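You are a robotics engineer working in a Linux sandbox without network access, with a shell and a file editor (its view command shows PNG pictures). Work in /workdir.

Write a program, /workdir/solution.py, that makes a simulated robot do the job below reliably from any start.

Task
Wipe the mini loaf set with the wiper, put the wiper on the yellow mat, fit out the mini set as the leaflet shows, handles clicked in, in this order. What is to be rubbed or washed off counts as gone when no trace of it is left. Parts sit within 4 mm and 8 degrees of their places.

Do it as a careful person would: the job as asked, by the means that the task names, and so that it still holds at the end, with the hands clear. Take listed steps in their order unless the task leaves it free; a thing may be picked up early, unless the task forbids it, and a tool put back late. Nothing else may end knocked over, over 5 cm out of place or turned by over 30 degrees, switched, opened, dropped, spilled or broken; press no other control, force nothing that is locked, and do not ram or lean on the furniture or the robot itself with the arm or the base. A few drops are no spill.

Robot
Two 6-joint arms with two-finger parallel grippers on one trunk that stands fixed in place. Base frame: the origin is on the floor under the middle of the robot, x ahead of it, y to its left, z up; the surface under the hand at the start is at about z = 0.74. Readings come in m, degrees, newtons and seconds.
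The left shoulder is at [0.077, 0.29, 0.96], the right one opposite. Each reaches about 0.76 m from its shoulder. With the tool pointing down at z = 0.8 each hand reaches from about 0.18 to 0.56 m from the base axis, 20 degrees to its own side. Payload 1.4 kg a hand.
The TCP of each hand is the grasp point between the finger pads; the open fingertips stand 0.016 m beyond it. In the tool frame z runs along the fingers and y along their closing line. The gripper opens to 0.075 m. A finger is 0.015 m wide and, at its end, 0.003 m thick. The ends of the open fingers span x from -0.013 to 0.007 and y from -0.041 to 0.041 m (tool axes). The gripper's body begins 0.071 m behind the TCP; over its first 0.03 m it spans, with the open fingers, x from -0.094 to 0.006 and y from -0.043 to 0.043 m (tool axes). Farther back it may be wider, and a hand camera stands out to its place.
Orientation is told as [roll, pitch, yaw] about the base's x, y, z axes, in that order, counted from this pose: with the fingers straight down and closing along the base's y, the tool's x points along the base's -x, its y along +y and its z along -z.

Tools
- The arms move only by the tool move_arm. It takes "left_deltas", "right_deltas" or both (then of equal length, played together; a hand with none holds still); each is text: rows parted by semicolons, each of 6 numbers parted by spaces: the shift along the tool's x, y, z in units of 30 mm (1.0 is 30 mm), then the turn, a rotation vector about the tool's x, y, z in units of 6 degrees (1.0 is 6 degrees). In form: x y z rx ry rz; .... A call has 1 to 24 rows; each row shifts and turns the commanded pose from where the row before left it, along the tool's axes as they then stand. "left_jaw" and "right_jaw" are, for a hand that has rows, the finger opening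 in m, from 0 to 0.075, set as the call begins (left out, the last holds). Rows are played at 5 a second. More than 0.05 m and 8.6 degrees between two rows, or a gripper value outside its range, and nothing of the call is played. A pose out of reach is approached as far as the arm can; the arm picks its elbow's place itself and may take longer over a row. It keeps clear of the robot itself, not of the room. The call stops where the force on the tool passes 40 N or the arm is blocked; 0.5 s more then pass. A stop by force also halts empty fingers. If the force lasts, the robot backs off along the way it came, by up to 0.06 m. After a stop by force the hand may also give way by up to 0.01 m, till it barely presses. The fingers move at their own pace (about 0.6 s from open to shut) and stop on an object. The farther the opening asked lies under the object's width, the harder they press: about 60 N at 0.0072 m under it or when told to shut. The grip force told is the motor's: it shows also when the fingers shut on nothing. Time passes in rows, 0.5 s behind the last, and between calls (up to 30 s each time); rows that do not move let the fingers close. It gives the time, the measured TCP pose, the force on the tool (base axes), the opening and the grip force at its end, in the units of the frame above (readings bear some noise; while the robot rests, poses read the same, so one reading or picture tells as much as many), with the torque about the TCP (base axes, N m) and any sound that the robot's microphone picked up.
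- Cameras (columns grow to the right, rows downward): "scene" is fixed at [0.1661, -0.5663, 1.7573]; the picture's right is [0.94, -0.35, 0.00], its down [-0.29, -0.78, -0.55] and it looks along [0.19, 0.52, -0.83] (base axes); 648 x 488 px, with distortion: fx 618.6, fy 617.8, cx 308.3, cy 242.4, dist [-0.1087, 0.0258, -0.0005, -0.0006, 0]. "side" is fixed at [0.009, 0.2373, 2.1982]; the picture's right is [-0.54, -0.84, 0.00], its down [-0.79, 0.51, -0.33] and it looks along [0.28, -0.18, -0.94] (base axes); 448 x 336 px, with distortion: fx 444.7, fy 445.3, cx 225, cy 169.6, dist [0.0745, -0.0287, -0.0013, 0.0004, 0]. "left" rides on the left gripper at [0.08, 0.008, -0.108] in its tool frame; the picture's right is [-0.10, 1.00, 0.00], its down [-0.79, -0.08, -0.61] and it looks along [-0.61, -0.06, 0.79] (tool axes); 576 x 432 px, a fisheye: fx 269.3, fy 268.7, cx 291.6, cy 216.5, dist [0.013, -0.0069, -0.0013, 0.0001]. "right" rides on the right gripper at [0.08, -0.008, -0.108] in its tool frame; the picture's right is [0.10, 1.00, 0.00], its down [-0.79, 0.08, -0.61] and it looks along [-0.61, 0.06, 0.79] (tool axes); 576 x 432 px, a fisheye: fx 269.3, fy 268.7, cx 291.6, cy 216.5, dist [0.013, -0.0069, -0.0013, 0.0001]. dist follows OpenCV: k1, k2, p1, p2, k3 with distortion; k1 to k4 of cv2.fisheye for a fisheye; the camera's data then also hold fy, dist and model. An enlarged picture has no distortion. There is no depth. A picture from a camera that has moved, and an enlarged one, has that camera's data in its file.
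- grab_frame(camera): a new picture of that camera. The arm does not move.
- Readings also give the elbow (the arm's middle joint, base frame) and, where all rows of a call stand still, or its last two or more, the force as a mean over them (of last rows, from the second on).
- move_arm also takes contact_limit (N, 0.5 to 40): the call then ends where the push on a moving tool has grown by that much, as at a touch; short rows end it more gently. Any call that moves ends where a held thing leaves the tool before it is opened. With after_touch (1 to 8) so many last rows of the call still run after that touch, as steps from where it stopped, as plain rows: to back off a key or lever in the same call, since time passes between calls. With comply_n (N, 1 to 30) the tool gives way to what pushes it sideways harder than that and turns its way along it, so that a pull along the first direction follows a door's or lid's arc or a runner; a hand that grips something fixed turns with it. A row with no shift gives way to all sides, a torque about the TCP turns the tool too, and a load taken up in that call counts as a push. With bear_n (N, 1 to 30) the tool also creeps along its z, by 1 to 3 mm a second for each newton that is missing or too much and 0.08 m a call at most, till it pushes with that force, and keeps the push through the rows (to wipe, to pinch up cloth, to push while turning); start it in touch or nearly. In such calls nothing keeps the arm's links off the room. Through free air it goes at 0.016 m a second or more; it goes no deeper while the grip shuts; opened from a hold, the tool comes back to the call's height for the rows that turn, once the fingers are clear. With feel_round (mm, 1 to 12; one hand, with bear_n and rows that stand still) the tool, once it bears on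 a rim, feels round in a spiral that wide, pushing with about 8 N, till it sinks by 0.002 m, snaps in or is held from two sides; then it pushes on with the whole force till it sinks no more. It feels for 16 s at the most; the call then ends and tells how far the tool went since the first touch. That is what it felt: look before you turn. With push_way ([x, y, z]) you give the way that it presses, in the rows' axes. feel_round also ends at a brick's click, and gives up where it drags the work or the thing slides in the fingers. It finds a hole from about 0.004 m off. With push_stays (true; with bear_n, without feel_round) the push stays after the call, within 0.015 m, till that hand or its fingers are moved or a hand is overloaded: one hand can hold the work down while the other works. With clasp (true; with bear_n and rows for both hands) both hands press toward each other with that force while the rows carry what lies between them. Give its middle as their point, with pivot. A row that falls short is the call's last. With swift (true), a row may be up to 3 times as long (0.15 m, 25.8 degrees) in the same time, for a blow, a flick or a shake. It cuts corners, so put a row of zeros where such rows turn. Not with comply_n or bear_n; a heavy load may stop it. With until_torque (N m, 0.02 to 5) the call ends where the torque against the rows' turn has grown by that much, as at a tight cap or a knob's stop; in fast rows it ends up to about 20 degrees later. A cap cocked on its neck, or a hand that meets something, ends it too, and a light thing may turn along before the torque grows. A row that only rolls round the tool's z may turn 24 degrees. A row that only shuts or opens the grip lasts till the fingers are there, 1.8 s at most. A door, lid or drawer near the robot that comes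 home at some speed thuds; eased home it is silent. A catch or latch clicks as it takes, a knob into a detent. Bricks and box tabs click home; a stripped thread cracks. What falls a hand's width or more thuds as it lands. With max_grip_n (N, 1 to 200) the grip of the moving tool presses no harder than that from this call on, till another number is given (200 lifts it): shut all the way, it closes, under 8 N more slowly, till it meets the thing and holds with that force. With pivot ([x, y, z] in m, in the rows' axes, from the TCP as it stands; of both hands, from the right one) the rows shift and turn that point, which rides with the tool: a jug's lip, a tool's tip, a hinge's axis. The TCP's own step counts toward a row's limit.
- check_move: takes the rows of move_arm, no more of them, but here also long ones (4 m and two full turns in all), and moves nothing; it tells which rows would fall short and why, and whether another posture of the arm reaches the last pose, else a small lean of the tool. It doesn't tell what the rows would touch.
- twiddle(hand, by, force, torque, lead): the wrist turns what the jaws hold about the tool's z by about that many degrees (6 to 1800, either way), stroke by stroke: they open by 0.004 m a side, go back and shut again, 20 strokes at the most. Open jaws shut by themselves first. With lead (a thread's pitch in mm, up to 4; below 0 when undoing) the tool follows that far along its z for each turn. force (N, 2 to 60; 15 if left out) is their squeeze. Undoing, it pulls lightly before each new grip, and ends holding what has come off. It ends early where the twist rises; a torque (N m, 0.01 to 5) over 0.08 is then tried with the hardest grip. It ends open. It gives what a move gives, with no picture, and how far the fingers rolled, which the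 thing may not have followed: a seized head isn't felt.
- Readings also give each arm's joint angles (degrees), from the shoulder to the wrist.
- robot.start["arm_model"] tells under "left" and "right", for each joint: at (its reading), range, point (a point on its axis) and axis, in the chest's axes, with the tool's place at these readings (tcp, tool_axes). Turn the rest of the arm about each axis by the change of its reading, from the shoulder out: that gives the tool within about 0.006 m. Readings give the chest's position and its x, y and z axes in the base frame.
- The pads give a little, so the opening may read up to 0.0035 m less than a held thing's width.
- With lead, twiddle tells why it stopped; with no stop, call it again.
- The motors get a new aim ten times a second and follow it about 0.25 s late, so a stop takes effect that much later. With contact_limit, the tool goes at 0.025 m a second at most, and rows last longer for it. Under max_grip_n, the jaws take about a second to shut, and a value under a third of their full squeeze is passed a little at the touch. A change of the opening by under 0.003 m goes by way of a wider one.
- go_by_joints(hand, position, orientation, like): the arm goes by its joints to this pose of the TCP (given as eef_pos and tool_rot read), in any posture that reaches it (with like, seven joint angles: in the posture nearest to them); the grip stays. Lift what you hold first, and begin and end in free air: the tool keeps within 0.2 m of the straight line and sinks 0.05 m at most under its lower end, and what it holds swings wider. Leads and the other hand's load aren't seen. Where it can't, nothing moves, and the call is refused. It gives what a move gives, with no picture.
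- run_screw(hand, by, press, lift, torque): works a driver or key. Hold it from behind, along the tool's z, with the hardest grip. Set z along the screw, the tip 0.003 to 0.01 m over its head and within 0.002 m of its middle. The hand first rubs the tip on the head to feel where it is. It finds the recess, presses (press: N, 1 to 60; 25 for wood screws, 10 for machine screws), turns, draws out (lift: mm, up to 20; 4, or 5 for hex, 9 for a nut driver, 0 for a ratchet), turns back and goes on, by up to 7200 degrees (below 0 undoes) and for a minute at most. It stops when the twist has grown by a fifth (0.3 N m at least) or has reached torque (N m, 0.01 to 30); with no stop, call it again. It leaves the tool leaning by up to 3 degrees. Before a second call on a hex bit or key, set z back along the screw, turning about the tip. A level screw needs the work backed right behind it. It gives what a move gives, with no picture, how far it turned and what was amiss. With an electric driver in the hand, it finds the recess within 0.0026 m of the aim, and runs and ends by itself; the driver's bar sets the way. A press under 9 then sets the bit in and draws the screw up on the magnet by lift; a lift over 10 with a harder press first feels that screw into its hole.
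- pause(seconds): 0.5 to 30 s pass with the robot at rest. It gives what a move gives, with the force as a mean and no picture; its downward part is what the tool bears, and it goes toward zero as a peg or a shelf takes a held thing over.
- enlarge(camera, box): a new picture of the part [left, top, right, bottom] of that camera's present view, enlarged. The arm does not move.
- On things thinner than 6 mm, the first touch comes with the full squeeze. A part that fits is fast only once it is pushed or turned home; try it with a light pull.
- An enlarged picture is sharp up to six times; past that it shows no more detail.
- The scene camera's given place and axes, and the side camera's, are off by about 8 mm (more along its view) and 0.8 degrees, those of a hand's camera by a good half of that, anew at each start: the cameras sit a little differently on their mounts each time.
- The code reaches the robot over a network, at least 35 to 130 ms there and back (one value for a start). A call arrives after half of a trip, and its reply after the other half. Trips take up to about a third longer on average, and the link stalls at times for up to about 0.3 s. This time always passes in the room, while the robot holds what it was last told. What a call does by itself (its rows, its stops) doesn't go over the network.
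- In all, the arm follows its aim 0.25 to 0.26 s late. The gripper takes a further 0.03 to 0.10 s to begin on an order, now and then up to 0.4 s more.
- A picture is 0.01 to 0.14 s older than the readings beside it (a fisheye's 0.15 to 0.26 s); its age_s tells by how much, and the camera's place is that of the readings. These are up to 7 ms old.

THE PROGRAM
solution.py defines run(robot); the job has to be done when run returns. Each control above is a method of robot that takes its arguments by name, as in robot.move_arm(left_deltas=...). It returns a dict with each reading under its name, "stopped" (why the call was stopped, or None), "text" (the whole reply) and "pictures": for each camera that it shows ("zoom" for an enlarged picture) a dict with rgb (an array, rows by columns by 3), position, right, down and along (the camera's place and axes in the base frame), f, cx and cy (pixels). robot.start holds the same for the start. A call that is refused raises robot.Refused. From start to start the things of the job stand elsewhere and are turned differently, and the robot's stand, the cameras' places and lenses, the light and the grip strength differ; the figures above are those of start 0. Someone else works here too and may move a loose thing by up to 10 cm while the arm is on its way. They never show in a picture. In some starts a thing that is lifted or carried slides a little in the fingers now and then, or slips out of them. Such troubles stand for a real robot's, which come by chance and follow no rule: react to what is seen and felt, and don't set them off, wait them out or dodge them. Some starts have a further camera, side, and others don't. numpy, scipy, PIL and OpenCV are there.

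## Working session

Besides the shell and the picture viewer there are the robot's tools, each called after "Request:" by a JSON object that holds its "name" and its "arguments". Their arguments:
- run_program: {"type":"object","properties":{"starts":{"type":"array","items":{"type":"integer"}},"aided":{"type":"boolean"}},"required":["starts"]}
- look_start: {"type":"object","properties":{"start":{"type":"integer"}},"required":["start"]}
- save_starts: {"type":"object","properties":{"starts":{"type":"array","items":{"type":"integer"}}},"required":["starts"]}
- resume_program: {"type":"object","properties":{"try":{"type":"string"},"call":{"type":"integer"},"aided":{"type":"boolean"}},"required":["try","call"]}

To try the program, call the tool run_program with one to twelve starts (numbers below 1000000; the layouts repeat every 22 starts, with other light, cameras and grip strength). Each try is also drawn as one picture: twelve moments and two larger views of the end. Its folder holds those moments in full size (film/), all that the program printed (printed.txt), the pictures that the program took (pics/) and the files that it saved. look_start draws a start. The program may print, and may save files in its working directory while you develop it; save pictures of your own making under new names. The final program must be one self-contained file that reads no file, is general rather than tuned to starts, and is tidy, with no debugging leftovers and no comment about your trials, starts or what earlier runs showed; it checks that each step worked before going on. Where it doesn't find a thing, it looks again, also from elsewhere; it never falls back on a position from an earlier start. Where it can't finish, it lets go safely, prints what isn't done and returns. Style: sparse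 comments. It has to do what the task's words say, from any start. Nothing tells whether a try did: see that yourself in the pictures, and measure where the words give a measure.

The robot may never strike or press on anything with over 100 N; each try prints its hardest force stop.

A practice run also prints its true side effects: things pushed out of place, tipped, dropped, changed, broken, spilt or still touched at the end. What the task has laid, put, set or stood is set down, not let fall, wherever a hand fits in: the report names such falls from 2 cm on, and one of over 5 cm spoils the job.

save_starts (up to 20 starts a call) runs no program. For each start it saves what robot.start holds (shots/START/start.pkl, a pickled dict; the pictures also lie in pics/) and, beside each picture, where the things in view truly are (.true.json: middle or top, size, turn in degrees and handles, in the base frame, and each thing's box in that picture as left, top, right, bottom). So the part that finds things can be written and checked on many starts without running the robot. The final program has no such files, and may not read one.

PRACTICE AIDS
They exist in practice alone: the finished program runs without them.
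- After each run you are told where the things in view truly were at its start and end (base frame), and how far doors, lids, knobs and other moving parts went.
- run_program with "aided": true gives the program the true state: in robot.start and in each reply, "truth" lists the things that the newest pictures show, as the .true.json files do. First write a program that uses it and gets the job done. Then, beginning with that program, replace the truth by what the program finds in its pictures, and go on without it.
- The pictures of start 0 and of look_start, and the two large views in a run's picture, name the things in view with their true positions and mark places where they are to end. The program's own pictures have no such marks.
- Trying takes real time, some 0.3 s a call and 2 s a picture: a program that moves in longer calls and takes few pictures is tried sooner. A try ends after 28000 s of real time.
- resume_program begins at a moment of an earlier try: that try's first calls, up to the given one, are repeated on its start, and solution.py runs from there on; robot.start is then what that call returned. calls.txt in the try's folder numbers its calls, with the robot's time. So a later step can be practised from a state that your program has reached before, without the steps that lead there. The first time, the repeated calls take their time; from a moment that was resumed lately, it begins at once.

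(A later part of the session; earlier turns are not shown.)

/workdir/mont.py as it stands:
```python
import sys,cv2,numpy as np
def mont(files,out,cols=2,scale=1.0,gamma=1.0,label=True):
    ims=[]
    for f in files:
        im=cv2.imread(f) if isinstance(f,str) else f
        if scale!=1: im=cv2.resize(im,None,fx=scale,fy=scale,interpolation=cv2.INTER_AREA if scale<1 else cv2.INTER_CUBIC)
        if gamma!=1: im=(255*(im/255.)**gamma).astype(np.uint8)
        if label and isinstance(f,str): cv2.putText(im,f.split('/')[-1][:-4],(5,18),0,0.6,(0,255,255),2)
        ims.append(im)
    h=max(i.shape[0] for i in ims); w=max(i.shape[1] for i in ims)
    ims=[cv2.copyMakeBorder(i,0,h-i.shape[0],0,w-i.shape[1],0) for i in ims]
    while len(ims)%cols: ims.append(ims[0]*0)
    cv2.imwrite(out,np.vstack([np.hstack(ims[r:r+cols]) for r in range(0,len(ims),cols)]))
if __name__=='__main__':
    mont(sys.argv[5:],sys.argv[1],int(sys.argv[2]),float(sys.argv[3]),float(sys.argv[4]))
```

```bash
cd /workdir; cat src/i_wipe.py src/z_dev.py; cat w/r1.py mk
```

```text
# ---------------------------------------------------------------- wiping

TINS = (PITCH, 0.0, -PITCH)
ACROSS = [1, 0, -1, 0, 1, 0, -1]
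LANES = [(1, 0), (0, 0), (-1, 0), (-1, 1), (0, 1), *[(1, j) for j in ACROSS], (0, -1), *[(-1, -j) for j in ACROSS], (0, 0)]
CLOTH_OPENING, CLOTH_WIDTH = 0.06, 0.002
SET_PLAY = spread([1.2, 1.2, 0], [0, 0, 0.3])


def blots(rgb):
    """How much darker each cell of a tin's floor is than its surroundings, less the shading along the walls."""
    light = cv2.GaussianBlur(np.log(rgb.astype(np.float32).mean(2) + 10), (0, 0), 1.4)
    for size in ((1, 41), (41, 1)):
        light = light - ndimage.median_filter(light, size, mode='mirror')
    return -light


class Wiper(Hands):

    def strokes(self, arm, tin):
        """Tool poses with the fingertips on the middle, the sides and the corners of a tin's floor, and their cost."""
        yaw, lean, roll, share = grid((-20, -10, 0, 10, 20), np.arange(0, 37, 4), np.arange(-18, 19, 3), (1, 0.88, 0.75))
        room, poses, total = self.room(), {}, 0.0
        for i, j in set(LANES):
            x, y = 60 * i * share, 18 * j * share
            T = self.set.pose @ tips(x, tin + y, TIN_Z + 7, yaw, lean, roll)
            cost = (room.strain(arm, T, 0.003, -3) + 40 * (1 - share) + (yaw / 15) ** 2
                    + ((lean - 18 - 15 * i) / 10) ** 2 + ((roll - 9 * j) / 8) ** 2)
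            best = cost.argmin()
            poses[i, j], total = raised(T[best], -7), total + cost[best]
        return poses, total

    def reaching(self, arm, middle, height):
        """The best pose with the open fingertips at a height and near a point, and its cost."""
        shifts = np.array([0, -12, 12, -24, 24, -38, 38])
        x, y, yaw, lean = grid(shifts, shifts, np.arange(-90, 91, 15), (8, 18, 28, 36, 43, 49))
        T, room = tips(middle[0] / MM + x, middle[1] / MM + y, TABLE / MM + height, yaw, lean), self.room(self.mat)
        cost = sum(room.strain(arm, raised(T, z), CLOTH_OPENING) for z in (6, 60)) / 2
        cost += (yaw / 45) ** 2 + ((lean - 15) / 20) ** 2 + np.hypot(x, y) / 8
        return cost.min(), T[cost.argmin()]

    def find_cloth(self):
        for view, _ in self.lookouts():
            cells = self.cloth_cells(view)
            if cells is not None:
                return cells
        raise Stuck('the wiper is nowhere to be seen')

    def take_cloth(self, arm, cells):
        """Pinches the cloth up by its middle; False where that fails or is too far for this arm."""
        for _ in range(3):
            cost, pose = self.reaching(arm, cells.mean(0), 4)
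            note('pinch', arm.name, cost, cells.mean(0) * 1000, len(cells), pose[:3, 3] * 1000, yaw_of(pose @ HALF_TURN), 180 - tilt_of(pose))  # dev
            if not np.isfinite(cost):
                return False
            self.travel(arm, raised(pose, 75), 0.075)
            view = self.picture(arm)
            self.see(view, self.set)
            near = self.cloth_cells(view)
            note('cloth near', None if near is None else (near.mean(0) * 1000, len(near)), view=view)  # dev
            if near is None:
                return False
            if norm(near.mean(0) - cells.mean(0)) < 0.025:
                arm.line(raised(pose, 10), jaw=CLOTH_OPENING)
                arm.line(raised(pose, -8), step=6, free=False)
                arm.send([arm.command] * 4, 0)
                arm.line(raised(pose, 30), raised(pose, 110))
                note('pinched', arm.width)  # dev
                arm.grip_width, arm.heard = CLOTH_WIDTH, ''
                self.put(self.cloth, np.eye(4), ON_TABLE, arm)
                self.check(arm)
                return True
            cells = near
        return False

    def lay_cloth(self, arm, shift=(0, 0, 0)):
        """Lays the cloth on the mat, as near to a point shifted from its middle as the arm gets."""
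        pose = self.reaching(arm, self.mat.pose[:3, 3] + shift, 16)[1]
        note('lay', arm.name, pose[:3, 3] * 1000, yaw_of(pose @ HALF_TURN), 180 - tilt_of(pose))  # dev
        self.travel(arm, raised(pose, 90))
        arm.line(pose)
        self.check(arm)
        arm.send([arm.command] * 3, CLOTH_OPENING)
        self.lose(self.cloth)
        arm.line(raised(pose, 80), jaw=0.075)

    def move_cloth(self, cells, shift=(0, 0, 0)):
        """Takes the cloth to the mat with the arm that does it best."""
        arm = min(self.arms, key=lambda arm: self.reaching(arm, cells.mean(0), 4)[0] + min(20, self.reaching(arm, self.mat.pose[:3, 3], 16)[0]))
        try:
            if self.take_cloth(arm, cells):
                self.lay_cloth(arm, shift)
        except Astray:
            self.drop(self.cloth)

    def scrub(self, arm, tin):
        poses = self.strokes(arm, tin)[0]
        self.travel(arm, raised(poses[0, 0], 115))
        arm.line(raised(poses[0, 0], 4))
        for way in (1, -1):
            self.check(arm)
            goals = [raised(offset(*self.set.pose[:3, :2] @ [12 * i, 14 * j * way]) @ poses[i, j * way], -9) for i, j in LANES]
            arm.line(*goals, step=14, free=False)
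            note('wiped', arm.force, arm.width)  # dev
            self.doubt(self.set, SET_PLAY)
        self.check(arm)
        arm.line(raised(poses[0, 0], 30), raised(poses[0, 0], 125))

    def scrub_all(self, tins):
        """Each tin is scrubbed by the arm that reaches it best; the right one leaves the cloth where the left gets it."""
        arms = {tin: min(self.arms, key=lambda arm: self.strokes(arm, tin)[1]) for tin in tins}
        note('wipers', [arm.name for arm in arms.values()])  # dev
        handover = (-0.025, 0.04, 0) if self.mat.pose[1, 3] < -0.24 else (0, 0, 0)
        for _ in range(8):
            arm, cells = self.right if self.right in arms.values() else self.left, self.find_cloth()
            if self.reaching(arm, cells.mean(0), 4)[0] > 14 and self.share_on_mat(cells) < 0.5:
                self.move_cloth(cells, handover)
                continue
            try:
                if self.take_cloth(arm, cells):
                    for tin in [tin for tin in arms if arms[tin] is arm]:
                        self.scrub(arm, tin)
                        del arms[tin]
                    self.lay_cloth(arm, handover if arms else (0, 0, 0))
                elif arm is self.left:
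                    self.move_cloth(self.find_cloth(), handover)
            except Astray:
                self.drop(self.cloth)
                checkpoint(self, 'cloth astray')  # dev
            if not arms:
                return
        raise Stuck('the wiper cannot be held')

    def share_on_mat(self, cells):
        return (np.abs(apply(inv(self.mat.pose), cells)[:, :2]) < self.mat.shape.halves[0, :2]).all(1).mean()

    def stow_cloth(self):
        for needed in (0.92, 0.92, 0.8, 0.7, 0.6):
            cells = self.find_cloth()
            note('on mat', self.share_on_mat(cells), cells.mean(0) * 1000, len(cells))  # dev
            if self.share_on_mat(cells) > needed:
                return
            self.move_cloth(cells)
        raise Stuck('the wiper does not stay on the mat')

    def stained(self, tin):
        def floor(inset, cell):
            area = np.array([inset - TIN_X, TIN_X - inset, tin + inset - TIN_Y, tin + TIN_Y - inset])
            return apply(self.set.pose, level_grid(area * MM, TIN_Z * MM, cell * MM))

        for arm in self.overlooks(floor(1, 10.7).reshape(-1, 3), 2):
            view = self.picture(arm)
            self.see_fingers(view)
            self.see(view, self.set)
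            view = self.picture(arm, floor(0, 5).reshape(-1, 3))
            self.see(view, self.set)
            dark = blots(view.colours(apply(inv(arm.camera), floor(3.5, 0.5)))[0])
            cv2.imwrite('tin%03d_%d.png' % (DEV['calls'], tin), view.colours(apply(inv(arm.camera), floor(-5, 0.5)))[0][::-1, :, ::-1])  # dev
            note('stain', tin, '%.3f' % dark.max(), (dark > 0.02).sum(), (dark > 0.03).sum())  # dev
            if (dark > 0.03).sum() < 25:
                return False
        return True

    def wipe(self):
        dirty = TINS
        for _ in range(3):
            self.scrub_all(dirty)
            self.stow_cloth()
            dirty = [tin for tin in dirty if self.stained(tin)]
            if not dirty:
                return
        print('Dark traces still show in %d of the tins after three wipes.' % len(dirty))


# ---------------------------------------------------------------- development only
import pickle, time, os, sys
np.set_printoptions(precision=2, suppress=True, linewidth=170)
DEV = dict(calls=0, n=0, clock=0.0)
LOG = open('log.txt', 'a') if not os.environ.get('OFFLINE') else sys.stdout


def mmdeg(T):
    v = untwist(T)
    return np.r_[v[:3] * 1000, np.degrees(v[3:])]


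def note(*a, view=None, items=()):
    if view is not None:
        DEV['n'] += 1
        im = (255 * (view.rgb[:, :, ::-1] / 255.) ** 0.7).astype(np.uint8)
        k = 2 if view.fisheye else 1
        im = cv2.resize(im, None, fx=k, fy=k, interpolation=cv2.INTER_CUBIC)
        for shape, T, cover in items:
            uv, n, J, seen = view.samples(shape, T, cover)
            for p in ((uv[seen] + 0.5) * k - 0.5):
                cv2.circle(im, (int(p[0] * 8), int(p[1] * 8)), 8, (0, 0, 255), -1, cv2.LINE_AA, 3)
        cv2.imwrite('v%03d_%d.jpg' % (DEV['calls'], DEV['n']), im)
        a = a + ('[v%03d_%d]' % (DEV['calls'], DEV['n']),)
    print('%d %.0fs' % (DEV['calls'], DEV['clock']), *a, file=LOG, flush=True)


class Counted:
    def __init__(self, robot):
        self.inner, self.start, self.Refused = robot, robot.start, robot.Refused
        self.truth = robot.start.get('truth')

    def __getattr__(self, name):
        if name.startswith('__'):

        def call(**kw):
            DEV['calls'] += 1
            r = getattr(self.inner, name)(**kw)
            DEV['clock'] = r.get('clock', DEV['clock'])
            self.truth = r.get('truth') or self.truth
            extra = [l for l in r['text'].split('\n') if l and not l.startswith(('clock', 'left_', 'right_', 'chest', 'left joints', 'right joints'))]
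            if extra and name not in ('grab_frame', 'enlarge'):
                note('TEXT', extra)
            return r
        return call


def freeze(obj):
    """Plain data for the program's objects, so that a later version of the classes can take them up."""
    import io
    class P(pickle.Pickler):
        def persistent_id(self, o):
            if isinstance(o, Counted):
                return 'robot'
            if isinstance(o, Kind) and o.name != 'mat':
                return 'class ' + [k for k, v in globals().items() if v is o][0]
            if isinstance(o, type) and globals().get(o.__name__) is o and o.__module__ == Shape.__module__:
                return 'class ' + o.__name__
    f = io.BytesIO()
    P(f, 2).dump(obj)
    return f.getvalue()


def checkpoint(obj, tag=''):
    if os.environ.get('OFFLINE'):
        return
    for a in obj.arms + obj.fixed:
        a.lens.grad = a.lens.maps = a.lens.rgb = None
        a.lens.c = {k: v for k, v in a.lens.c.items() if k != 'rgb'}
    open('ck%d.pkl' % DEV['calls'], 'wb').write(freeze((obj, dict(DEV))))
    note('CHECKPOINT', tag)


def restore(robot, path):
    class U(pickle.Unpickler):
        def persistent_load(self, pid):
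            return robot if pid == 'robot' else globals()[pid[6:]]
    obj, dev = U(open('/workdir/runs/' + path, 'rb')).load()
    DEV.update(dev)
    for thing in obj.things:
        thing.shape = thing.kind.shape
    return obj


def snap(cell, tag, points=None, eye=None):
    v = cell.picture(eye or cell.fixed[0], points)
    note('snap', tag, view=v)
    return v


def cube(p, r):
    return np.array(p) + r * np.array([[a, b, c] for a in (-1, 1) for b in (-1, 1) for c in (-1, 1)])


MOVES = []


def log_move(arm, path, way, free):
    c = joint_angles(inv(arm.shoulder) @ arm.command)[0]
    MOVES.append((DEV['calls'], arm.side, len(path), free, arm.meant, path[-1], way, arm.bias, c, arm.q, np.r_[arm.force, arm.torque]))


def note_fit(cell, view, thing, shape, prior, fit, cover, good):
    if fit.count:
        sd = np.sqrt(np.diag(fit.cov))
        note('see' if good else 'NOSEE', view.eye.name, 'w' if view.fisheye else 'z', thing.name, 's %.2f t %.2f n %d off %.1f' % (fit.score, fit.tab, fit.count, fit.off),
             mmdeg(inv(prior) @ fit.T).round(1), view=view, items=[(shape, fit.T, cover)])


def note_route(route, routes, goal):
    if route.arm is None:
        return note('ROUTE none')
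    G = route.grip
    note('ROUTE', route.thing.name, route.arm.name, [round(float(r.cost), 1) for r in routes], 'direct' if route.place is goal else 'stand', 'from', route.thing.pose[:3, 3] * 1000, round(yaw_of(route.thing.pose)),
         'tip', apply(G, [0, 0, 0.016]) * 1000, 'dir', G[:3, 2], 'slant', round(tilt_of(route.start)), round(tilt_of(route.end)), 'to', route.pose[:3, 3] * 1000, round(yaw_of(route.pose)))


def note_truth(cell):
    names = {'loaf set': 'mini loaf set', 'false floor': 'pierced false floor', 'lid': 'mini sliding lid', 'divider': 'tin divider', 'handle': 'carrying handle', 'mat': 'yellow mat'}
    for thing in cell.known():
        ts = [t for t in (cell.robot.truth or []) if t['name'] == names.get(thing.name)]
        if ts:
            t = min(ts, key=lambda t: norm(np.array(t.get('centre', t.get('top')))[:2] - thing.pose[:2, 3]))
            note('truth', thing.name, (thing.pose[:2, 3] - np.array(t.get('centre', t.get('top')))[:2]) * 1000, round(wrap(yaw_of(thing.pose) - t['yaw'] - 90, 360 if thing.name == 'lid' else 180), 1))


def staged(robot, stages, resume=None):
    import traceback
    robot = Counted(robot)
    job = restore(robot, resume) if resume else Job(robot)
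    for stage in stages:
        try:
            t = time.time()
            (getattr(job, stage) if isinstance(stage, str) else lambda: stage(job))()
            checkpoint(job, stage)
        except Exception as e:
            traceback.print_exc(file=LOG)
            note('FAILED', stage, repr(e))
            checkpoint(job, 'failed')
            if any(a.held for a in job.arms) or stage == 'survey':
                break
    pickle.dump(MOVES, open('moves.pkl', 'wb'))
    print('END', stage)


def which(robot):
    for i in range(22):
        s = pickle.load(open('/workdir/shots/%d/start.pkl' % i, 'rb'))
        if np.allclose(s['pictures']['scene']['position'], robot.start['pictures']['scene']['position'], atol=1e-4):
            return i


def run(robot):
    staged(robot, ['survey', 'wipe', 'fit_floors', 'fit_dividers', 'fit_lids', 'fit_handles', 'review', 'withdraw', lambda job: snap(job, 'end', job.set.points())])
#!/bin/bash
cd /workdir
if [ "$1" = final ]; then cat src/[a-y]_*.py | grep -v '# dev$' > solution.py; else cat src/[a-z]_*.py "$@" > solution.py; fi
python3 -m py_compile solution.py && wc -l solution.py
```

```bash
cd /workdir; for s in 22 23 25 27 30 31 32 34 35 38 41 42; do echo "== $s"; grep -E "FAILED|SLIPPED|Error|RECOVERED|astray|REVIEW|DRAG" runs/021_start$s/log.txt | head -12 | cut -c1-200; grep stain runs/021_start$s/log.txt | cut -c1-80 | tr '\n' '|'; echo; done
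```

```text
== 22
543 984s REVIEW [True, True, True, True, True]
98 314s stain 98.0 0.012 0 0|102 320s stain 0.0 0.041 11 5|107 335s stain -98.0 0.038 41 16|
== 23
191 480s CHECKPOINT astray
200 496s RECOVERED divider None [ 605.1  -168.98   47.24   -4.59  153.09   11.68]
205 526s CHECKPOINT astray
213 536s RECOVERED divider None [ 576.46 -151.39   37.19   52.86   80.51 -117.21]
213 536s FAILED fit_dividers Stuck('a divider does not go to its place')
373 813s CHECKPOINT astray
381 824s RECOVERED handle None [ 568.56 -298.46    9.77   -4.21  -35.84 -175.25]
436 927s CHECKPOINT astray
444 936s RECOVERED handle None [ 563.08 -348.98    1.08    0.54  -97.79 -150.21]
444 936s FAILED fit_handles Stuck('a handle does not go to its place')
450 971s CHECKPOINT astray
458 979s RECOVERED handle None [ 608.7  -204.64   38.74   39.86  -35.34  -84.64]
102 321s stain 98.0 0.012 0 0|106 327s stain 0.0 0.011 0 0|111 340s stain -98.0 0.050 42 24|
== 25
510 965s REVIEW [True, True, True, True, True]
97 315s stain 98.0 0.033 22 5|101 322s stain 0.0 0.023 6 0|105 328s stain -98.0 0.053 20 13|
== 27
420 803s DRAG left 3.5023984393102356 [-20.     0.    13.64] 45.0 [639.93 267.25] [459.93 327.25] 163.15162975604713 163.15162975604713
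531 976s REVIEW [True, True, True, True, True]
105 322s stain 98.0 0.015 0 0|109 328s stain 0.0 0.014 0 0|114 342s stain -98.0 0.036 25 9|
== 30
393 779s DRAG left 1.245525760783735 [10.    0.   13.09] 38.0 [662.35 376.52] [602.35 346.52] 11.260343884779498 11.260343884779498
501 948s REVIEW [True, True, True, True, True]
98 318s stain 98.0 0.017 0 0|102 325s stain 0.0 0.015 0 0|106 331s stain -98.0 0.043 15 7|
== 31
370 726s DRAG left 4.533828373245294 [-20.     0.    13.64] 45.0 [687.47 406.26] [507.47 376.26] -161.07359097209823 -131.0735909720982
500 926s REVIEW [True, True, True, True, True]
86 281s stain 98.0 0.028 28 0|90 288s stain 0.0 0.025 24 0|94 294s stain -98.0 0.041 69 16|
== 32
530 970s REVIEW [True, True, True, True, True]
101 317s stain 98.0 0.010 0 0|105 324s stain 0.0 0.019 0 0|109 330s stain -98.0 0.049 19 11|
== 34
373 695s DRAG left 2.863641662525381 [-20.     0.    13.64] 45.0 [636.94 462.9 ] [486.94 462.9 ] 160.62000758611913 160.62000758611913
484 870s REVIEW [True, True, True, True, True]
83 276s stain 98.0 0.012 0 0|87 283s stain 0.0 0.065 12 10|91 290s stain -98.0 0.032 19 4|
== 35
162 418s FAILED fit_floors Stuck('a false floor does not go to its place')
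162 418s FAILED fit_dividers Stuck('a divider does not go to its place')
162 418s FAILED fit_lids Stuck('a lid does not go to its place')
245 550s REVIEW [False, False, False, True, True]
245 550s FAILED review Stuck('a lid does not go to its place')
101 318s stain 98.0 0.020 1 0|105 325s stain 0.0 0.015 0 0|109 331s stain -98.0 0.087 40 31|114 346s stain -98.0 0.070 25 16|
== 38
423 824s DRAG left 3.4394973611621626 [-20.     0.    13.64] 45.0 [651.98 292.56] [471.98 322.56] 168.45499162623227 168.45499162623227
532 994s REVIEW [True, True, True, True, True]
98 316s stain 98.0 0.015 0 0|102 322s stain 0.0 0.019 0 0|107 336s stain -98.0 0.034 21 4|
== 41
418 809s DRAG left 4.289954549156931 [-20.     0.    13.64] 45.0 [665.72 380.79] [455.72 380.79] 178.08498329305934 178.08498329305934
528 982s REVIEW [True, True, True, True, True]
98 310s stain 98.0 0.015 0 0|102 316s stain 0.0 0.011 0 0|106 323s stain -98.0 0.014 0 0|
== 42
380 782s DRAG left 3.9838781561389736 [-20.     0.    13.64] 45.0 [652.5  278.75] [442.5  248.75] 160.87029144388893 160.87029144388893
510 993s REVIEW [True, True, True, True, True]
98 322s stain 98.0 0.016 0 0|103 336s stain 0.0 0.028 8 0|107 342s stain -98.0 0.035 20 4|
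```

```bash
cd /workdir; HIDE='travel' ./lg 21 23 "CHECKPOINT fit_floors" | sed -n '1,/FAILED/p' | head -120; cat runs/021_start23/printed.txt | head -30 | cut -c1-300
```

```text
186 468s CHECKPOINT fit_floors
186 468s ROUTE divider right [16.6, 16.6, 18.5] stand from [ 547.16 -163.72  743.89] -1 tip [ 0.  0. 26.] dir [ 0.    0.57 -0.82] slant 0 3 to [  1.78 -97.23  13.5 ] 0
190 480s see right w loaf set s 0.56 t 0.56 n 285 off 1.5 [-0.  -1.1 -0.9  0.   0.  -0.1] [v190_62]
190 480s see right w rack s 0.57 t 0.57 n 42 off 4.8 [ 4.3 -0.  -0.7  0.2 -0.4  1.6] [v190_63]
190 480s NOSEE right w divider s 0.54 t 0.54 n 56 off 7.1 [ 2.   1.4  2.5  0.  23.2  1.1] [v190_64]
191 480s NOSEE right z divider s 0.08 t 0.08 n 58 off 1.7 [-0.3  0.7  0.5  0.  -2.5  1.2] [v191_65]
191 480s CHECKPOINT astray
191 480s overlook right 4.4 -40 -35 220 90
194 486s see right w loaf set s 0.61 t 0.61 n 357 off 1.5 [ 0.  -1.2 -0.1 -0.   0.1 -0. ] [v194_66]
194 486s overlook right 5.9 -40 35 220 -90
198 496s see right w loaf set s 0.77 t 0.77 n 37 off 1.1 [ 0.2 -0.2 -0.6  0.   0.2 -0.1] [v198_67]
198 496s trace 0.19 False [(0.34, 50), (0.1, 49)] [ 552.8 -165.8    2.6    3.2   -2.7    0.2]
198 496s trace 0.20 False [(0.26, 53), (0.0, 0)] [548.3 -33.1  10.4  -0.8  -3.1   4.2]
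198 496s trace 0.19 False [(0.34, 50), (0.1, 49)] [ 552.9 -165.8    2.6    3.3   -2.9    0.2]
198 496s trace 0.72 False [(0.78, 60), (0.82, 75)] [ 605.1 -169.    47.5   -4.6  152.7   12.2]
198 496s trace 0.70 False [(0.88, 60), (0.7, 99)] [ 562.5 -173.4   65.    -4.9  161.9   20.1]
198 496s trace 0.67 False [(0.8, 58), (0.73, 47)] [ 605.1 -169.1   47.3   -4.4  153.3   12.2]
198 496s trace 0.68 False [(0.9, 64), (0.61, 71)] [ 562.4 -171.8   65.    -4.9  162.    21.6]
198 496s trace 0.68 False [(0.89, 42), (0.69, 99)] [ 562.5 -171.2   64.5   -4.3  163.    20.2]
198 496s trace 0.69 False [(0.9, 58), (0.67, 99)] [ 528.6 -173.8   64.9   -3.1  172.6   20.1]
198 496s trace 0.68 False [(0.88, 60), (0.66, 99)] [ 528.5 -174.3   65.4   -3.2  172.4   21.9]
198 496s trace 0.64 False [(0.86, 61), (0.6, 71)] [ 528.7 -168.7   61.7   -3.   172.    25.8]
198 496s trace 0.71 False [(0.91, 64), (0.7, 99)] [ 562.4 -173.7   65.4   -5.1  161.9   21. ]
198 496s trace 0.55 False [(0.66, 76), (0.54, 97)] [ 612.3 -159.    34.1 -129.1  -26.1  114.5]
198 496s traced [v198_68]
198 496s traced [v198_69]
199 496s see right w loaf set s 0.76 t 0.76 n 36 off 0.9 [-0.2  0.3 -0.4 -0.   0.1 -0.1] [v199_70]
199 496s see right w divider s 0.81 t 0.81 n 75 off 0.4 [ 0.1  0.6 -0.4 -0.3 -0.2 -0.1] [v199_71]
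200 496s see right z divider s 0.92 t 0.92 n 75 off 2.2 [-0.1 -0.1  0.8  0.7  0.6  0. ] [v200_72]
200 496s RECOVERED divider None [ 605.1  -168.98   47.24   -4.59  153.09   11.68]
200 496s ROUTE divider right [16.6, inf, 19.4] stand from [ 512.6  -165.73  743.79] -1 tip [ 0.  0. 26.] dir [ 0.    0.57 -0.82] slant 0 3 to [  1.78 -97.23  13.5 ] 0
204 526s see right w loaf set s 0.55 t 0.55 n 318 off 1.1 [-0.  -0.7 -0.4  0.1  0.   0. ] [v204_73]
204 526s NOSEE right w rack s 0.41 t 0.41 n 41 off 2.6 [-0.3 -0.9 -0.1 -0.  -0.1  0.6] [v204_74]
204 526s NOSEE right w divider s 0.45 t 0.45 n 58 off 1.9 [ 0.9  0.   0.1 -0.   1.7  2.1] [v204_75]
205 526s NOSEE right z divider s 0.35 t 0.35 n 66 off 1.8 [-0.5  0.3 -0.1  0.   1.6  1.9] [v205_76]
205 526s CHECKPOINT astray
205 526s overlook right 1.6 -40 -35 150 90
208 532s see right w loaf set s 0.61 t 0.61 n 135 off 0.6 [ 0.2 -0.2 -0.2  0.  -0.  -0.1] [v208_77]
208 532s overlook right 2.2 -110 0 185 72
211 536s see right w loaf set s 0.61 t 0.61 n 182 off 0.5 [-0.  -0.2  0.   0.1 -0.1 -0. ] [v211_78]
211 536s trace 0.31 False [(0.48, 59), (0.23, 59)] [ 516.3 -172.5    6.5   -4.2   -3.6    0.1]
211 536s trace 0.00 False [(0.0, 0), (0.0, 0)] [547.8 -31.6  13.8  -0.1  -0.1   1.3]
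211 536s trace 0.32 False [(0.45, 69), (0.26, 59)] [ 512.2 -172.7    6.6   -5.7    4.    -0.1]
211 536s trace 0.43 False [(0.59, 54), (0.38, 54)] [ 557.3 -169.8   -1.9   -0.8   -4.8   -0.2]
211 536s trace 0.49 False [(0.58, 74), (0.49, 63)] [ 571.  -165.9   41.4   -1.1   94.9    1.3]
211 536s trace 0.50 False [(0.52, 81), (0.6, 69)] [ 629.3 -158.9   26.4  -75.4   30.1  149. ]
211 536s trace 0.62 False [(0.9, 85), (0.39, 66)] [ 576.5 -149.8   36.6   45.9   85.9 -120. ]
211 536s trace 0.48 False [(0.53, 69), (0.56, 57)] [ 631.4 -155.5   25.   -76.6   26.8  150.6]
211 536s trace 0.59 False [(0.82, 90), (0.46, 91)] [ 575.5 -151.9   37.7   47.9   80.8 -124.1]
211 536s trace 0.50 False [(0.6, 70), (0.51, 47)] [ 636.5  -89.9   50.7   79.4   38.  -138.7]
211 536s trace 0.59 False [(0.89, 71), (0.4, 64)] [ 575.8 -149.6   37.3   45.6   86.6 -119.5]
211 536s trace 0.60 False [(0.68, 97), (0.6, 84)] [ 605.  -167.1   42.3  120.    -5.3 -133.3]
211 536s trace 0.55 False [(0.68, 87), (0.52, 84)] [ 604.1 -168.1   45.   122.4   -8.6 -130.2]
211 536s trace 0.58 False [(0.74, 76), (0.53, 71)] [ 637.4  -89.1   50.    75.2   48.8 -131.9]
211 536s traced [v211_79]
211 536s traced [v211_80]
212 536s see right w loaf set s 0.60 t 0.60 n 175 off 1.1 [ 0.4 -0.6  0.1  0.1 -0.  -0.1] [v212_81]
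212 536s see right w divider s 0.80 t 0.80 n 76 off 4.5 [ 0.6 -0.2  3.3  2.   2.   5.8] [v212_82]
213 536s see right z divider s 0.76 t 0.76 n 66 off 2.5 [-0.7  0.4  0.2  0.4  0.4  0.6] [v213_83]
213 536s RECOVERED divider None [ 576.46 -151.39   37.19   52.86   80.51 -117.21]
213 536s ROUTE none
Traceback (most recent call last):
<run_path>.Stuck: a divider does not go to its place
213 536s FAILED fit_dividers Stuck('a divider does not go to its place')
END <function run.<locals>.<lambda> at 0x7f7faafc5800>
```

```bash
cd /workdir; HIDE='travel' ./lg 21 35 "CHECKPOINT wipe" | sed -n '1,/FAILED fit_floors/p' | head -100; ./lg 21 35 | grep -E "search|mat " | head -30; ls runs/021_start35/ | grep -v -E '^v|^ck' 
```

```text
114 346s CHECKPOINT wipe
114 346s ROUTE false floor left [0.1, 0.1, 0.1] direct from [357.77 -52.1  739.96] 13 tip [ 0.  0. 13.] dir [ 0.   -0.34 -0.94] slant 0 0 to [ 0.  98.   7.5] 0
119 361s see left w loaf set s 0.55 t 0.55 n 256 off 2.0 [-1.6 -0.1 -1.1 -0.4 -0.1 -0.1] [v119_36]
119 361s see left w false floor s 0.63 t 0.63 n 250 off 1.2 [-0.7  0.2  1.1 -0.1 -0.1  0.1] [v119_37]
120 361s see left z false floor s 0.78 t 0.78 n 250 off 0.8 [ 0.2 -0.2  0.3  0.   0.1 -0. ] [v120_38]
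122 366s grip at [-0.51  0.52  0.58 -0.09 -0.21  0.06] [ 0.5 -0.7 -0.4]
123 368s shut false floor 0.0079 [ 0.25  0.38  1.42 -0.02 -0.01 -0.02]
123 368s CHECKPOINT grasped
128 374s see left w loaf set s 0.53 t 0.53 n 346 off 1.8 [ 0.4  1.2 -0.4 -0.2  0.1  0.1] [v128_39]
128 374s see left w false floor s 0.84 t 0.84 n 223 off 0.3 [ 0.2  0.1 -0.1  0.2 -0.1 -0.1] [v128_40]
129 374s see left z false floor s 0.86 t 0.86 n 223 off 1.1 [ 0.1 -0.4 -0.2 -0.1  0.1 -0.1] [v129_41]
130 378s lower false floor 25 [-0.44 -0.36 24.29] [ 2.9 -0.7 -0.8]
131 379s lower false floor 8 [-0.28 -0.07  6.58] [ 1.  -0.3 -0.2]
132 380s press false floor -4 0.0 [ 0.65 -0.39  0.79] [2.9 0.  2.1]
135 384s overlook left 1.2 -75 35 185 -90
138 387s see left w loaf set s 0.47 t 0.47 n 448 off 1.8 [-0.9  1.   0.4  0.1 -0.1 -0. ] [v138_42]
138 387s see left w false floor s 0.88 t 0.88 n 252 off 1.6 [ 1.4 -0.7  1.1  0.1 -0.3  0.1] [v138_43]
139 387s see left z false floor s 0.82 t 0.82 n 252 off 1.0 [ 0.4 -0.1  0.3  0.1  0.  -0. ] [v139_44]
139 387s SITS false floor [ 1.33 -0.66  0.75  0.12 -0.17  0.09]
139 387s ROUTE false floor left [0.4, 0.4] direct from [347.32  72.66 740.1 ] -2 tip [ 0.  0. 13.] dir [ 0.   -0.45 -0.89] slant 0 0 to [0.  0.  7.5] 0
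142 393s see left w loaf set s 0.60 t 0.60 n 382 off 1.1 [ 0.1 -0.9  0.1 -0.  -0.1  0.1] [v142_45]
142 393s see left w false floor s 0.68 t 0.68 n 250 off 0.7 [-0.1  0.6  0.6 -0.1  0.1  0. ] [v142_46]
143 393s see left z false floor s 0.83 t 0.83 n 246 off 0.7 [ 0.2 -0.3  0.1  0.1  0.  -0. ] [v143_47]
145 398s grip at [-0.01 -0.8  -0.21  0.05 -0.01  0.1 ] [-0.6  0.1  0.4]
146 399s shut false floor 0.0081 [ 0.74 -1.22  0.38  0.14  0.09  0.08]
146 399s CHECKPOINT grasped
151 405s see left w loaf set s 0.41 t 0.41 n 273 off 2.0 [-0.1 -1.3 -0.7  0.1  0.2 -0.1] [v151_48]
151 405s see left w false floor s 0.87 t 0.87 n 225 off 0.4 [ 0.2  0.4 -0.1  0.3 -0.1 -0.1] [v151_49]
152 405s see left z false floor s 0.89 t 0.89 n 223 off 0.7 [ 0.2 -0.2 -0.  -0.1 -0.  -0. ] [v152_50]
153 409s lower false floor 25 [ 1.45  0.05 23.27] [ 2.  -0.9 -0.4]
154 410s lower false floor 8 [0.53 0.11 5.95] [-5.2  1.2  0.1]
155 411s press false floor -4 0.0 [-0.05 -0.46  0.62] [-2.7  1.3  1.7]
158 415s overlook left 3.7 -110 35 220 -72
161 418s see left w loaf set s 0.56 t 0.56 n 417 off 1.2 [ 0.4  0.8  0.1 -0.1 -0.1  0.1] [v161_51]
161 418s see left w false floor s 0.83 t 0.83 n 245 off 1.6 [-0.3 -0.8  1.4  0.1  0.2  0. ] [v161_52]
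162 418s see left z false floor s 0.80 t 0.80 n 252 off 1.0 [ 0.1 -0.2  0.1 -0.1 -0.3 -0. ] [v162_53]
162 418s SITS false floor [-0.16 -0.8   0.77 -0.02 -0.11  0.03]
162 418s ROUTE none
Traceback (most recent call last):
<run_path>.Stuck: a false floor does not go to its place
162 418s FAILED fit_floors Stuck('a false floor does not go to its place')
6 9s search scene loaf set 0.66 [532.8   57.91] 1
7 9s search scene false floor 0.93 [354.92 -49.46] 13
8 9s search scene false floor 0.95 [343.09  71.35] -2
9 9s search scene false floor 0.93 [342.83 159.34] 10
10 9s search scene rack 0.72 [ 556.97 -175.76] 1
11 9s search scene lid 0.84 [319.32 319.77] -86
12 9s search scene lid 0.87 [570.31 344.6 ] -82
13 9s search scene lid 0.72 [438.88 348.42] -85
13 9s mat scene [ 384. -221.] [192. 214.] 0
97 312s on mat 1.0 [ 352.9  -182.64  750.  ] 2110
calls.txt
film
film.png
log.txt
moves.pkl
pics
printed.txt
solution.py
tin101_98.png
tin105_0.png
tin109_-98.png
tin114_-98.png
```

```bash
cd /workdir; ./lg 21 23 | grep -E "search|mat |rack" | head -30; cd runs/021_start23; python3 ../../mont.py ../../tmp/m.jpg 2 0.7 1.0 v190_63.jpg v190_64.jpg v198_68.jpg v198_69.jpg; ls | grep -v -E '^v|^ck'; ls v0*| head -30
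```

```text
6 10s search scene loaf set 0.47 [550.14  77.43] 5
7 10s search scene rack 0.61 [ 561.91 -163.61] 1
7 10s see scene z rack s 0.60 t 0.60 n 454 off 3.5 [ 0.1 -0.  -7.1 -0.1  0.8  0. ] [v007_2]
8 10s search scene lid 0.71 [452.34 351.37] -90
9 10s search scene lid 0.77 [657.37 387.32] -91
11 10s search side false floor 0.85 [336.98 -48.92] 1
12 10s search side false floor 0.83 [359.44  48.52] -6
13 10s search side false floor 0.83 [353.64 160.19] 4
14 10s search side lid 0.77 [325.59 295.23] -86
14 10s mat side [ 381. -226.] [216. 194.] 90
98 314s on mat 1.0 [ 366.94 -214.41  750.  ] 1493
190 480s see right w rack s 0.57 t 0.57 n 42 off 4.8 [ 4.3 -0.  -0.7  0.2 -0.4  1.6] [v190_63]
204 526s NOSEE right w rack s 0.41 t 0.41 n 41 off 2.6 [-0.3 -0.9 -0.1 -0.  -0.1  0.6] [v204_74]
372 813s see right w rack s 0.46 t 0.46 n 63 off 3.8 [-0.1 -0.5  0.3  0.3 -0.5  0.8] [v372_148]
calls.txt
film
film.png
log.txt
moves.pkl
pics
printed.txt
solution.py
tin102_98.png
tin106_0.png
tin111_-98.png
v006_1.jpg
v007_2.jpg
v008_3.jpg
v009_4.jpg
v011_5.jpg
v012_6.jpg
v013_7.jpg
v014_8.jpg
v017_10.jpg
v017_11.jpg
v017_12.jpg
v017_9.jpg
v020_13.jpg
v020_14.jpg
v020_15.jpg
v020_16.jpg
v024_17.jpg
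v024_18.jpg
v024_19.jpg
v024_20.jpg
v027_21.jpg
v027_22.jpg
v027_23.jpg
v027_24.jpg
v035_25.jpg
v035_26.jpg
v062_27.jpg
v062_28.jpg
```

View /workdir/tmp/m.jpg

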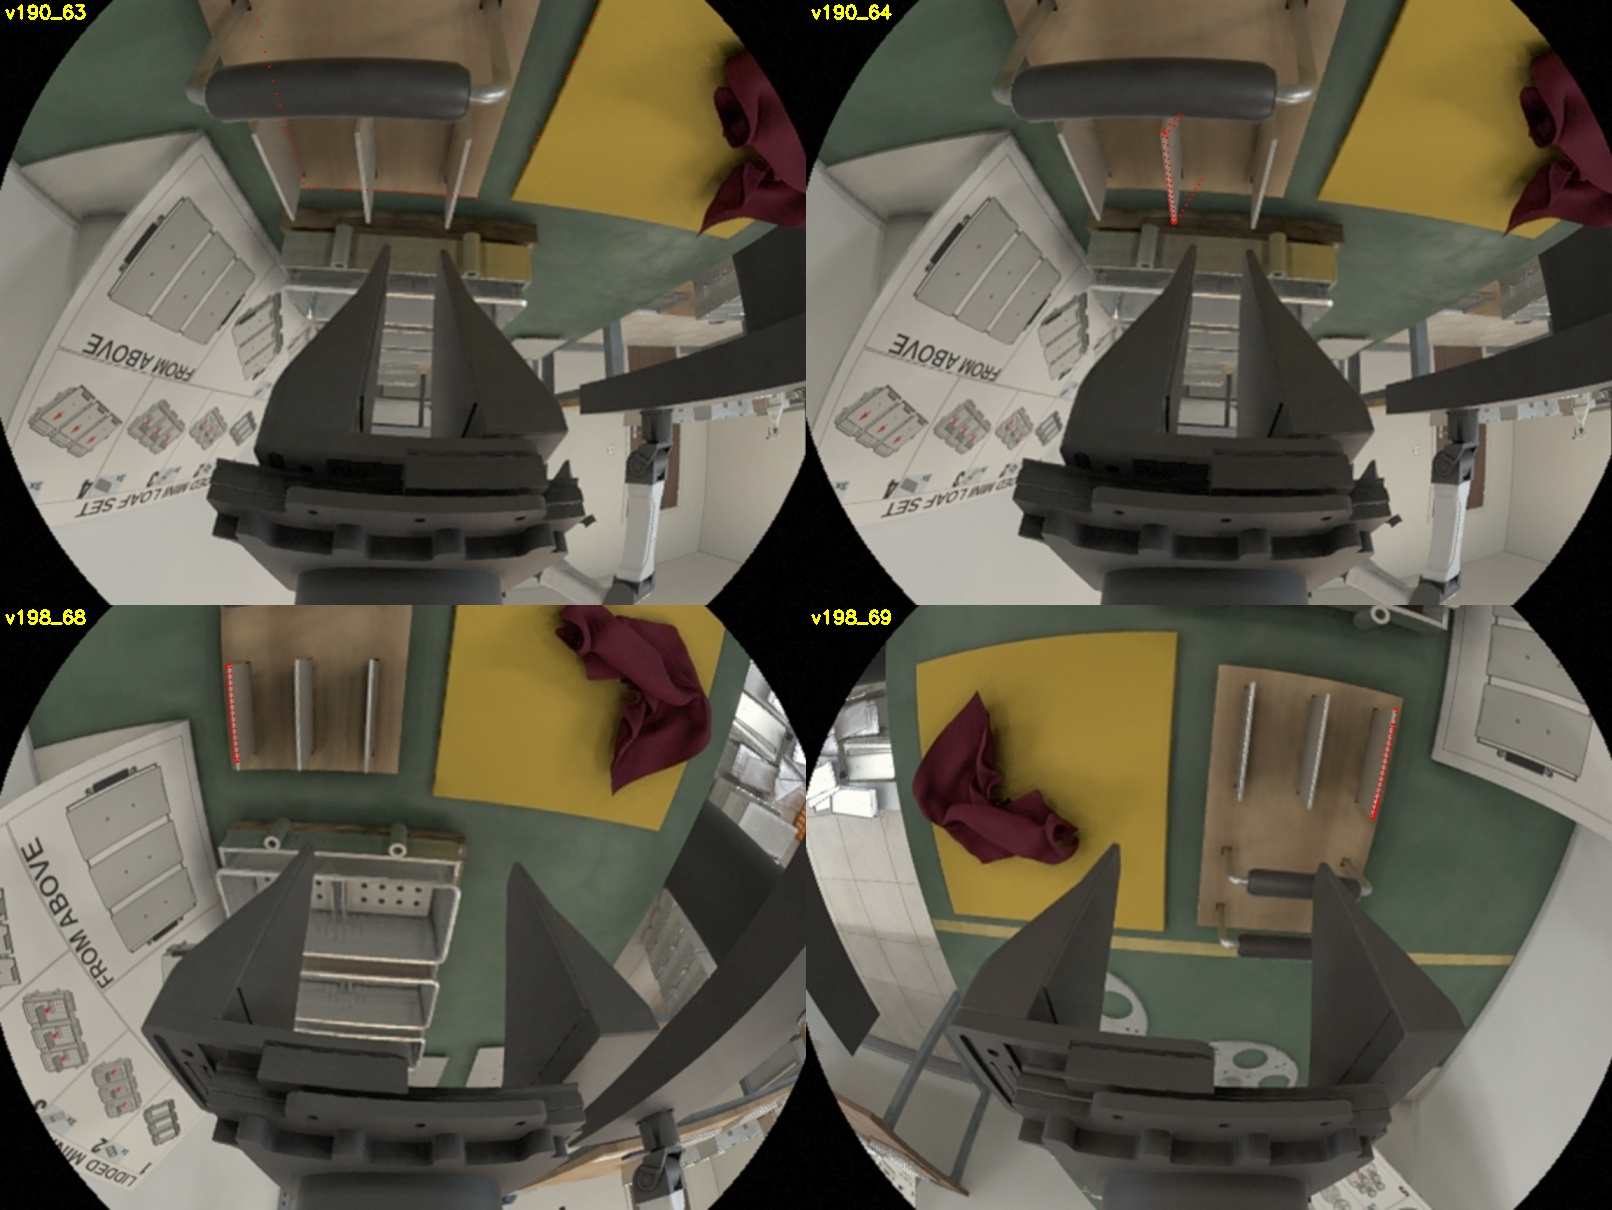

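```bash
cd /workdir; HIDE='travel' ./lg 21 23 | head -44; cd runs/021_start23; python3 ../../mont.py ../../tmp/m.jpg 2 1.0 1.0 v006_1.jpg v007_2.jpg v017_10.jpg v024_18.jpg
```

```text
6 10s search scene loaf set 0.47 [550.14  77.43] 5
6 10s see scene z loaf set s 0.47 t 0.47 n 776 off 1.0 [-1.2  4.8  5.3  0.1 -0.5  0.6] [v006_1]
7 10s search scene rack 0.61 [ 561.91 -163.61] 1
7 10s see scene z rack s 0.60 t 0.60 n 454 off 3.5 [ 0.1 -0.  -7.1 -0.1  0.8  0. ] [v007_2]
8 10s search scene lid 0.71 [452.34 351.37] -90
8 10s see scene z lid s 0.68 t 0.76 n 163 off 1.2 [ 0.3  0.3 -0.9 -0.1 -0.2  0. ] [v008_3]
9 10s search scene lid 0.77 [657.37 387.32] -91
9 10s see scene z lid s 0.82 t 0.67 n 163 off 1.0 [ 0.3  0.4  0.3 -0.1 -0.1  0. ] [v009_4]
11 10s search side false floor 0.85 [336.98 -48.92] 1
11 10s see side z false floor s 0.85 t 0.85 n 252 off 0.3 [-0.8  0.1  3.4 -0.   0.  -0. ] [v011_5]
12 10s search side false floor 0.83 [359.44  48.52] -6
12 10s see side z false floor s 0.84 t 0.84 n 252 off 0.3 [-0.1 -0.   0.7  0.   0.1 -0. ] [v012_6]
13 10s search side false floor 0.83 [353.64 160.19] 4
13 10s see side z false floor s 0.83 t 0.83 n 252 off 0.3 [ 0.1  0.   0.3  0.   0.1 -0. ] [v013_7]
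14 10s search side lid 0.77 [325.59 295.23] -86
14 10s see side z lid s 0.80 t 0.73 n 165 off 1.5 [-0.4  0.5 -3.7  0.2 -0.3  0.1] [v014_8]
14 10s mat side [ 381. -226.] [216. 194.] 90
17 48s fingers left score 0.86 off 3.0 [-8.91  2.68  7.78 -0.64 -0.09 -0.04]
17 48s see left w loaf set s 0.59 t 0.59 n 658 off 2.1 [-23.3   2.  -14.6  -0.1   4.6  -1.5] [v017_9]
17 48s see left w false floor s 0.88 t 0.88 n 249 off 5.9 [26.7  6.9  0.9  0.1  0.5  4.2] [v017_10]
17 48s see left w false floor s 0.80 t 0.80 n 250 off 2.5 [-2.1  0.1  0.1 -0.   0.1  0.9] [v017_11]
17 48s see left w false floor s 0.74 t 0.74 n 180 off 1.9 [-1.7 -0.  -0.1 -0.  -0.1  0.5] [v017_12]
20 55s fingers left score 0.80 off 0.9 [-0.03 -0.07 -0.1   0.02 -0.18 -0.09]
20 55s see left w loaf set s 0.53 t 0.53 n 423 off 3.1 [-5.5 -3.1  1.1  0.3  0.5 -0.4] [v020_13]
20 55s see left w false floor s 0.86 t 0.86 n 243 off 1.3 [-0.1 -0.2  1.4 -0.1  0.1  0.1] [v020_14]
20 55s see left w false floor s 0.81 t 0.81 n 249 off 1.0 [ 0.2 -0.4  0.3 -0.   0.2 -0. ] [v020_15]
20 55s see left w false floor s 0.87 t 0.87 n 44 off 1.1 [ 0.2 -0.3  0.  -0.1  0.2  0.1] [v020_16]
24 67s fingers right score 0.80 off 2.2 [ 7.27  1.41 -2.41 -0.06 -0.03  0.29]
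24 67s see right w loaf set s 0.57 t 0.57 n 630 off 2.0 [ -5.1 -22.2 -10.5  -2.3   1.4  -3.6] [v024_17]
24 67s see right w false floor s 0.70 t 0.70 n 180 off 2.7 [ 0.1 -3.7  0.2  0.1 -0.   0.5] [v024_18]
24 67s see right w false floor s 0.83 t 0.83 n 250 off 1.1 [-0.2 -0.6 -0.5 -0.  -0.1  0.1] [v024_19]
24 67s see right w false floor s 0.91 t 0.91 n 249 off 0.9 [-0.2 -0.4 -0.6 -0.   0.1  0. ] [v024_20]
27 74s fingers right score 0.86 off 1.5 [-0.42 -0.05  0.29 -0.09 -0.25  0.09]
27 74s see right w loaf set s 0.57 t 0.57 n 502 off 1.8 [ 1.1  1.6  1.6 -0.1 -0.  -0.3] [v027_21]
27 74s see right w false floor s 0.72 t 0.72 n 225 off 1.4 [ 0.8 -0.7 -0.8  0.1 -0.   0.2] [v027_22]
27 74s see right w false floor s 0.84 t 0.84 n 247 off 0.8 [ 0.2 -0.4 -0.   0.1 -0.   0.1] [v027_23]
27 74s see right w false floor s 0.80 t 0.80 n 248 off 0.8 [ 0.2 -0.2 -0.   0.2  0.   0. ] [v027_24]
27 74s CHECKPOINT survey
27 74s wipers ['left', 'left', 'right']
32 91s pinch right 0.0225 [ 393.76 -209.12  750.  ] 4116 [ 388.82 -209.12  759.22] 7.377804765870812e-15 18.0
35 98s see right w loaf set s 0.66 t 0.66 n 462 off 2.8 [-2.7  0.1 -4.5 -0.5  0.4  0.1] [v035_25]
35 98s cloth near (array([ 394.82, -209.69,  750.  ]), 4643) [v035_26]
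39 111s pinched 0.0032
45 138s wiped [-2.4 -0.6  4. ] 0.0032
```

View /workdir/tmp/m.jpg

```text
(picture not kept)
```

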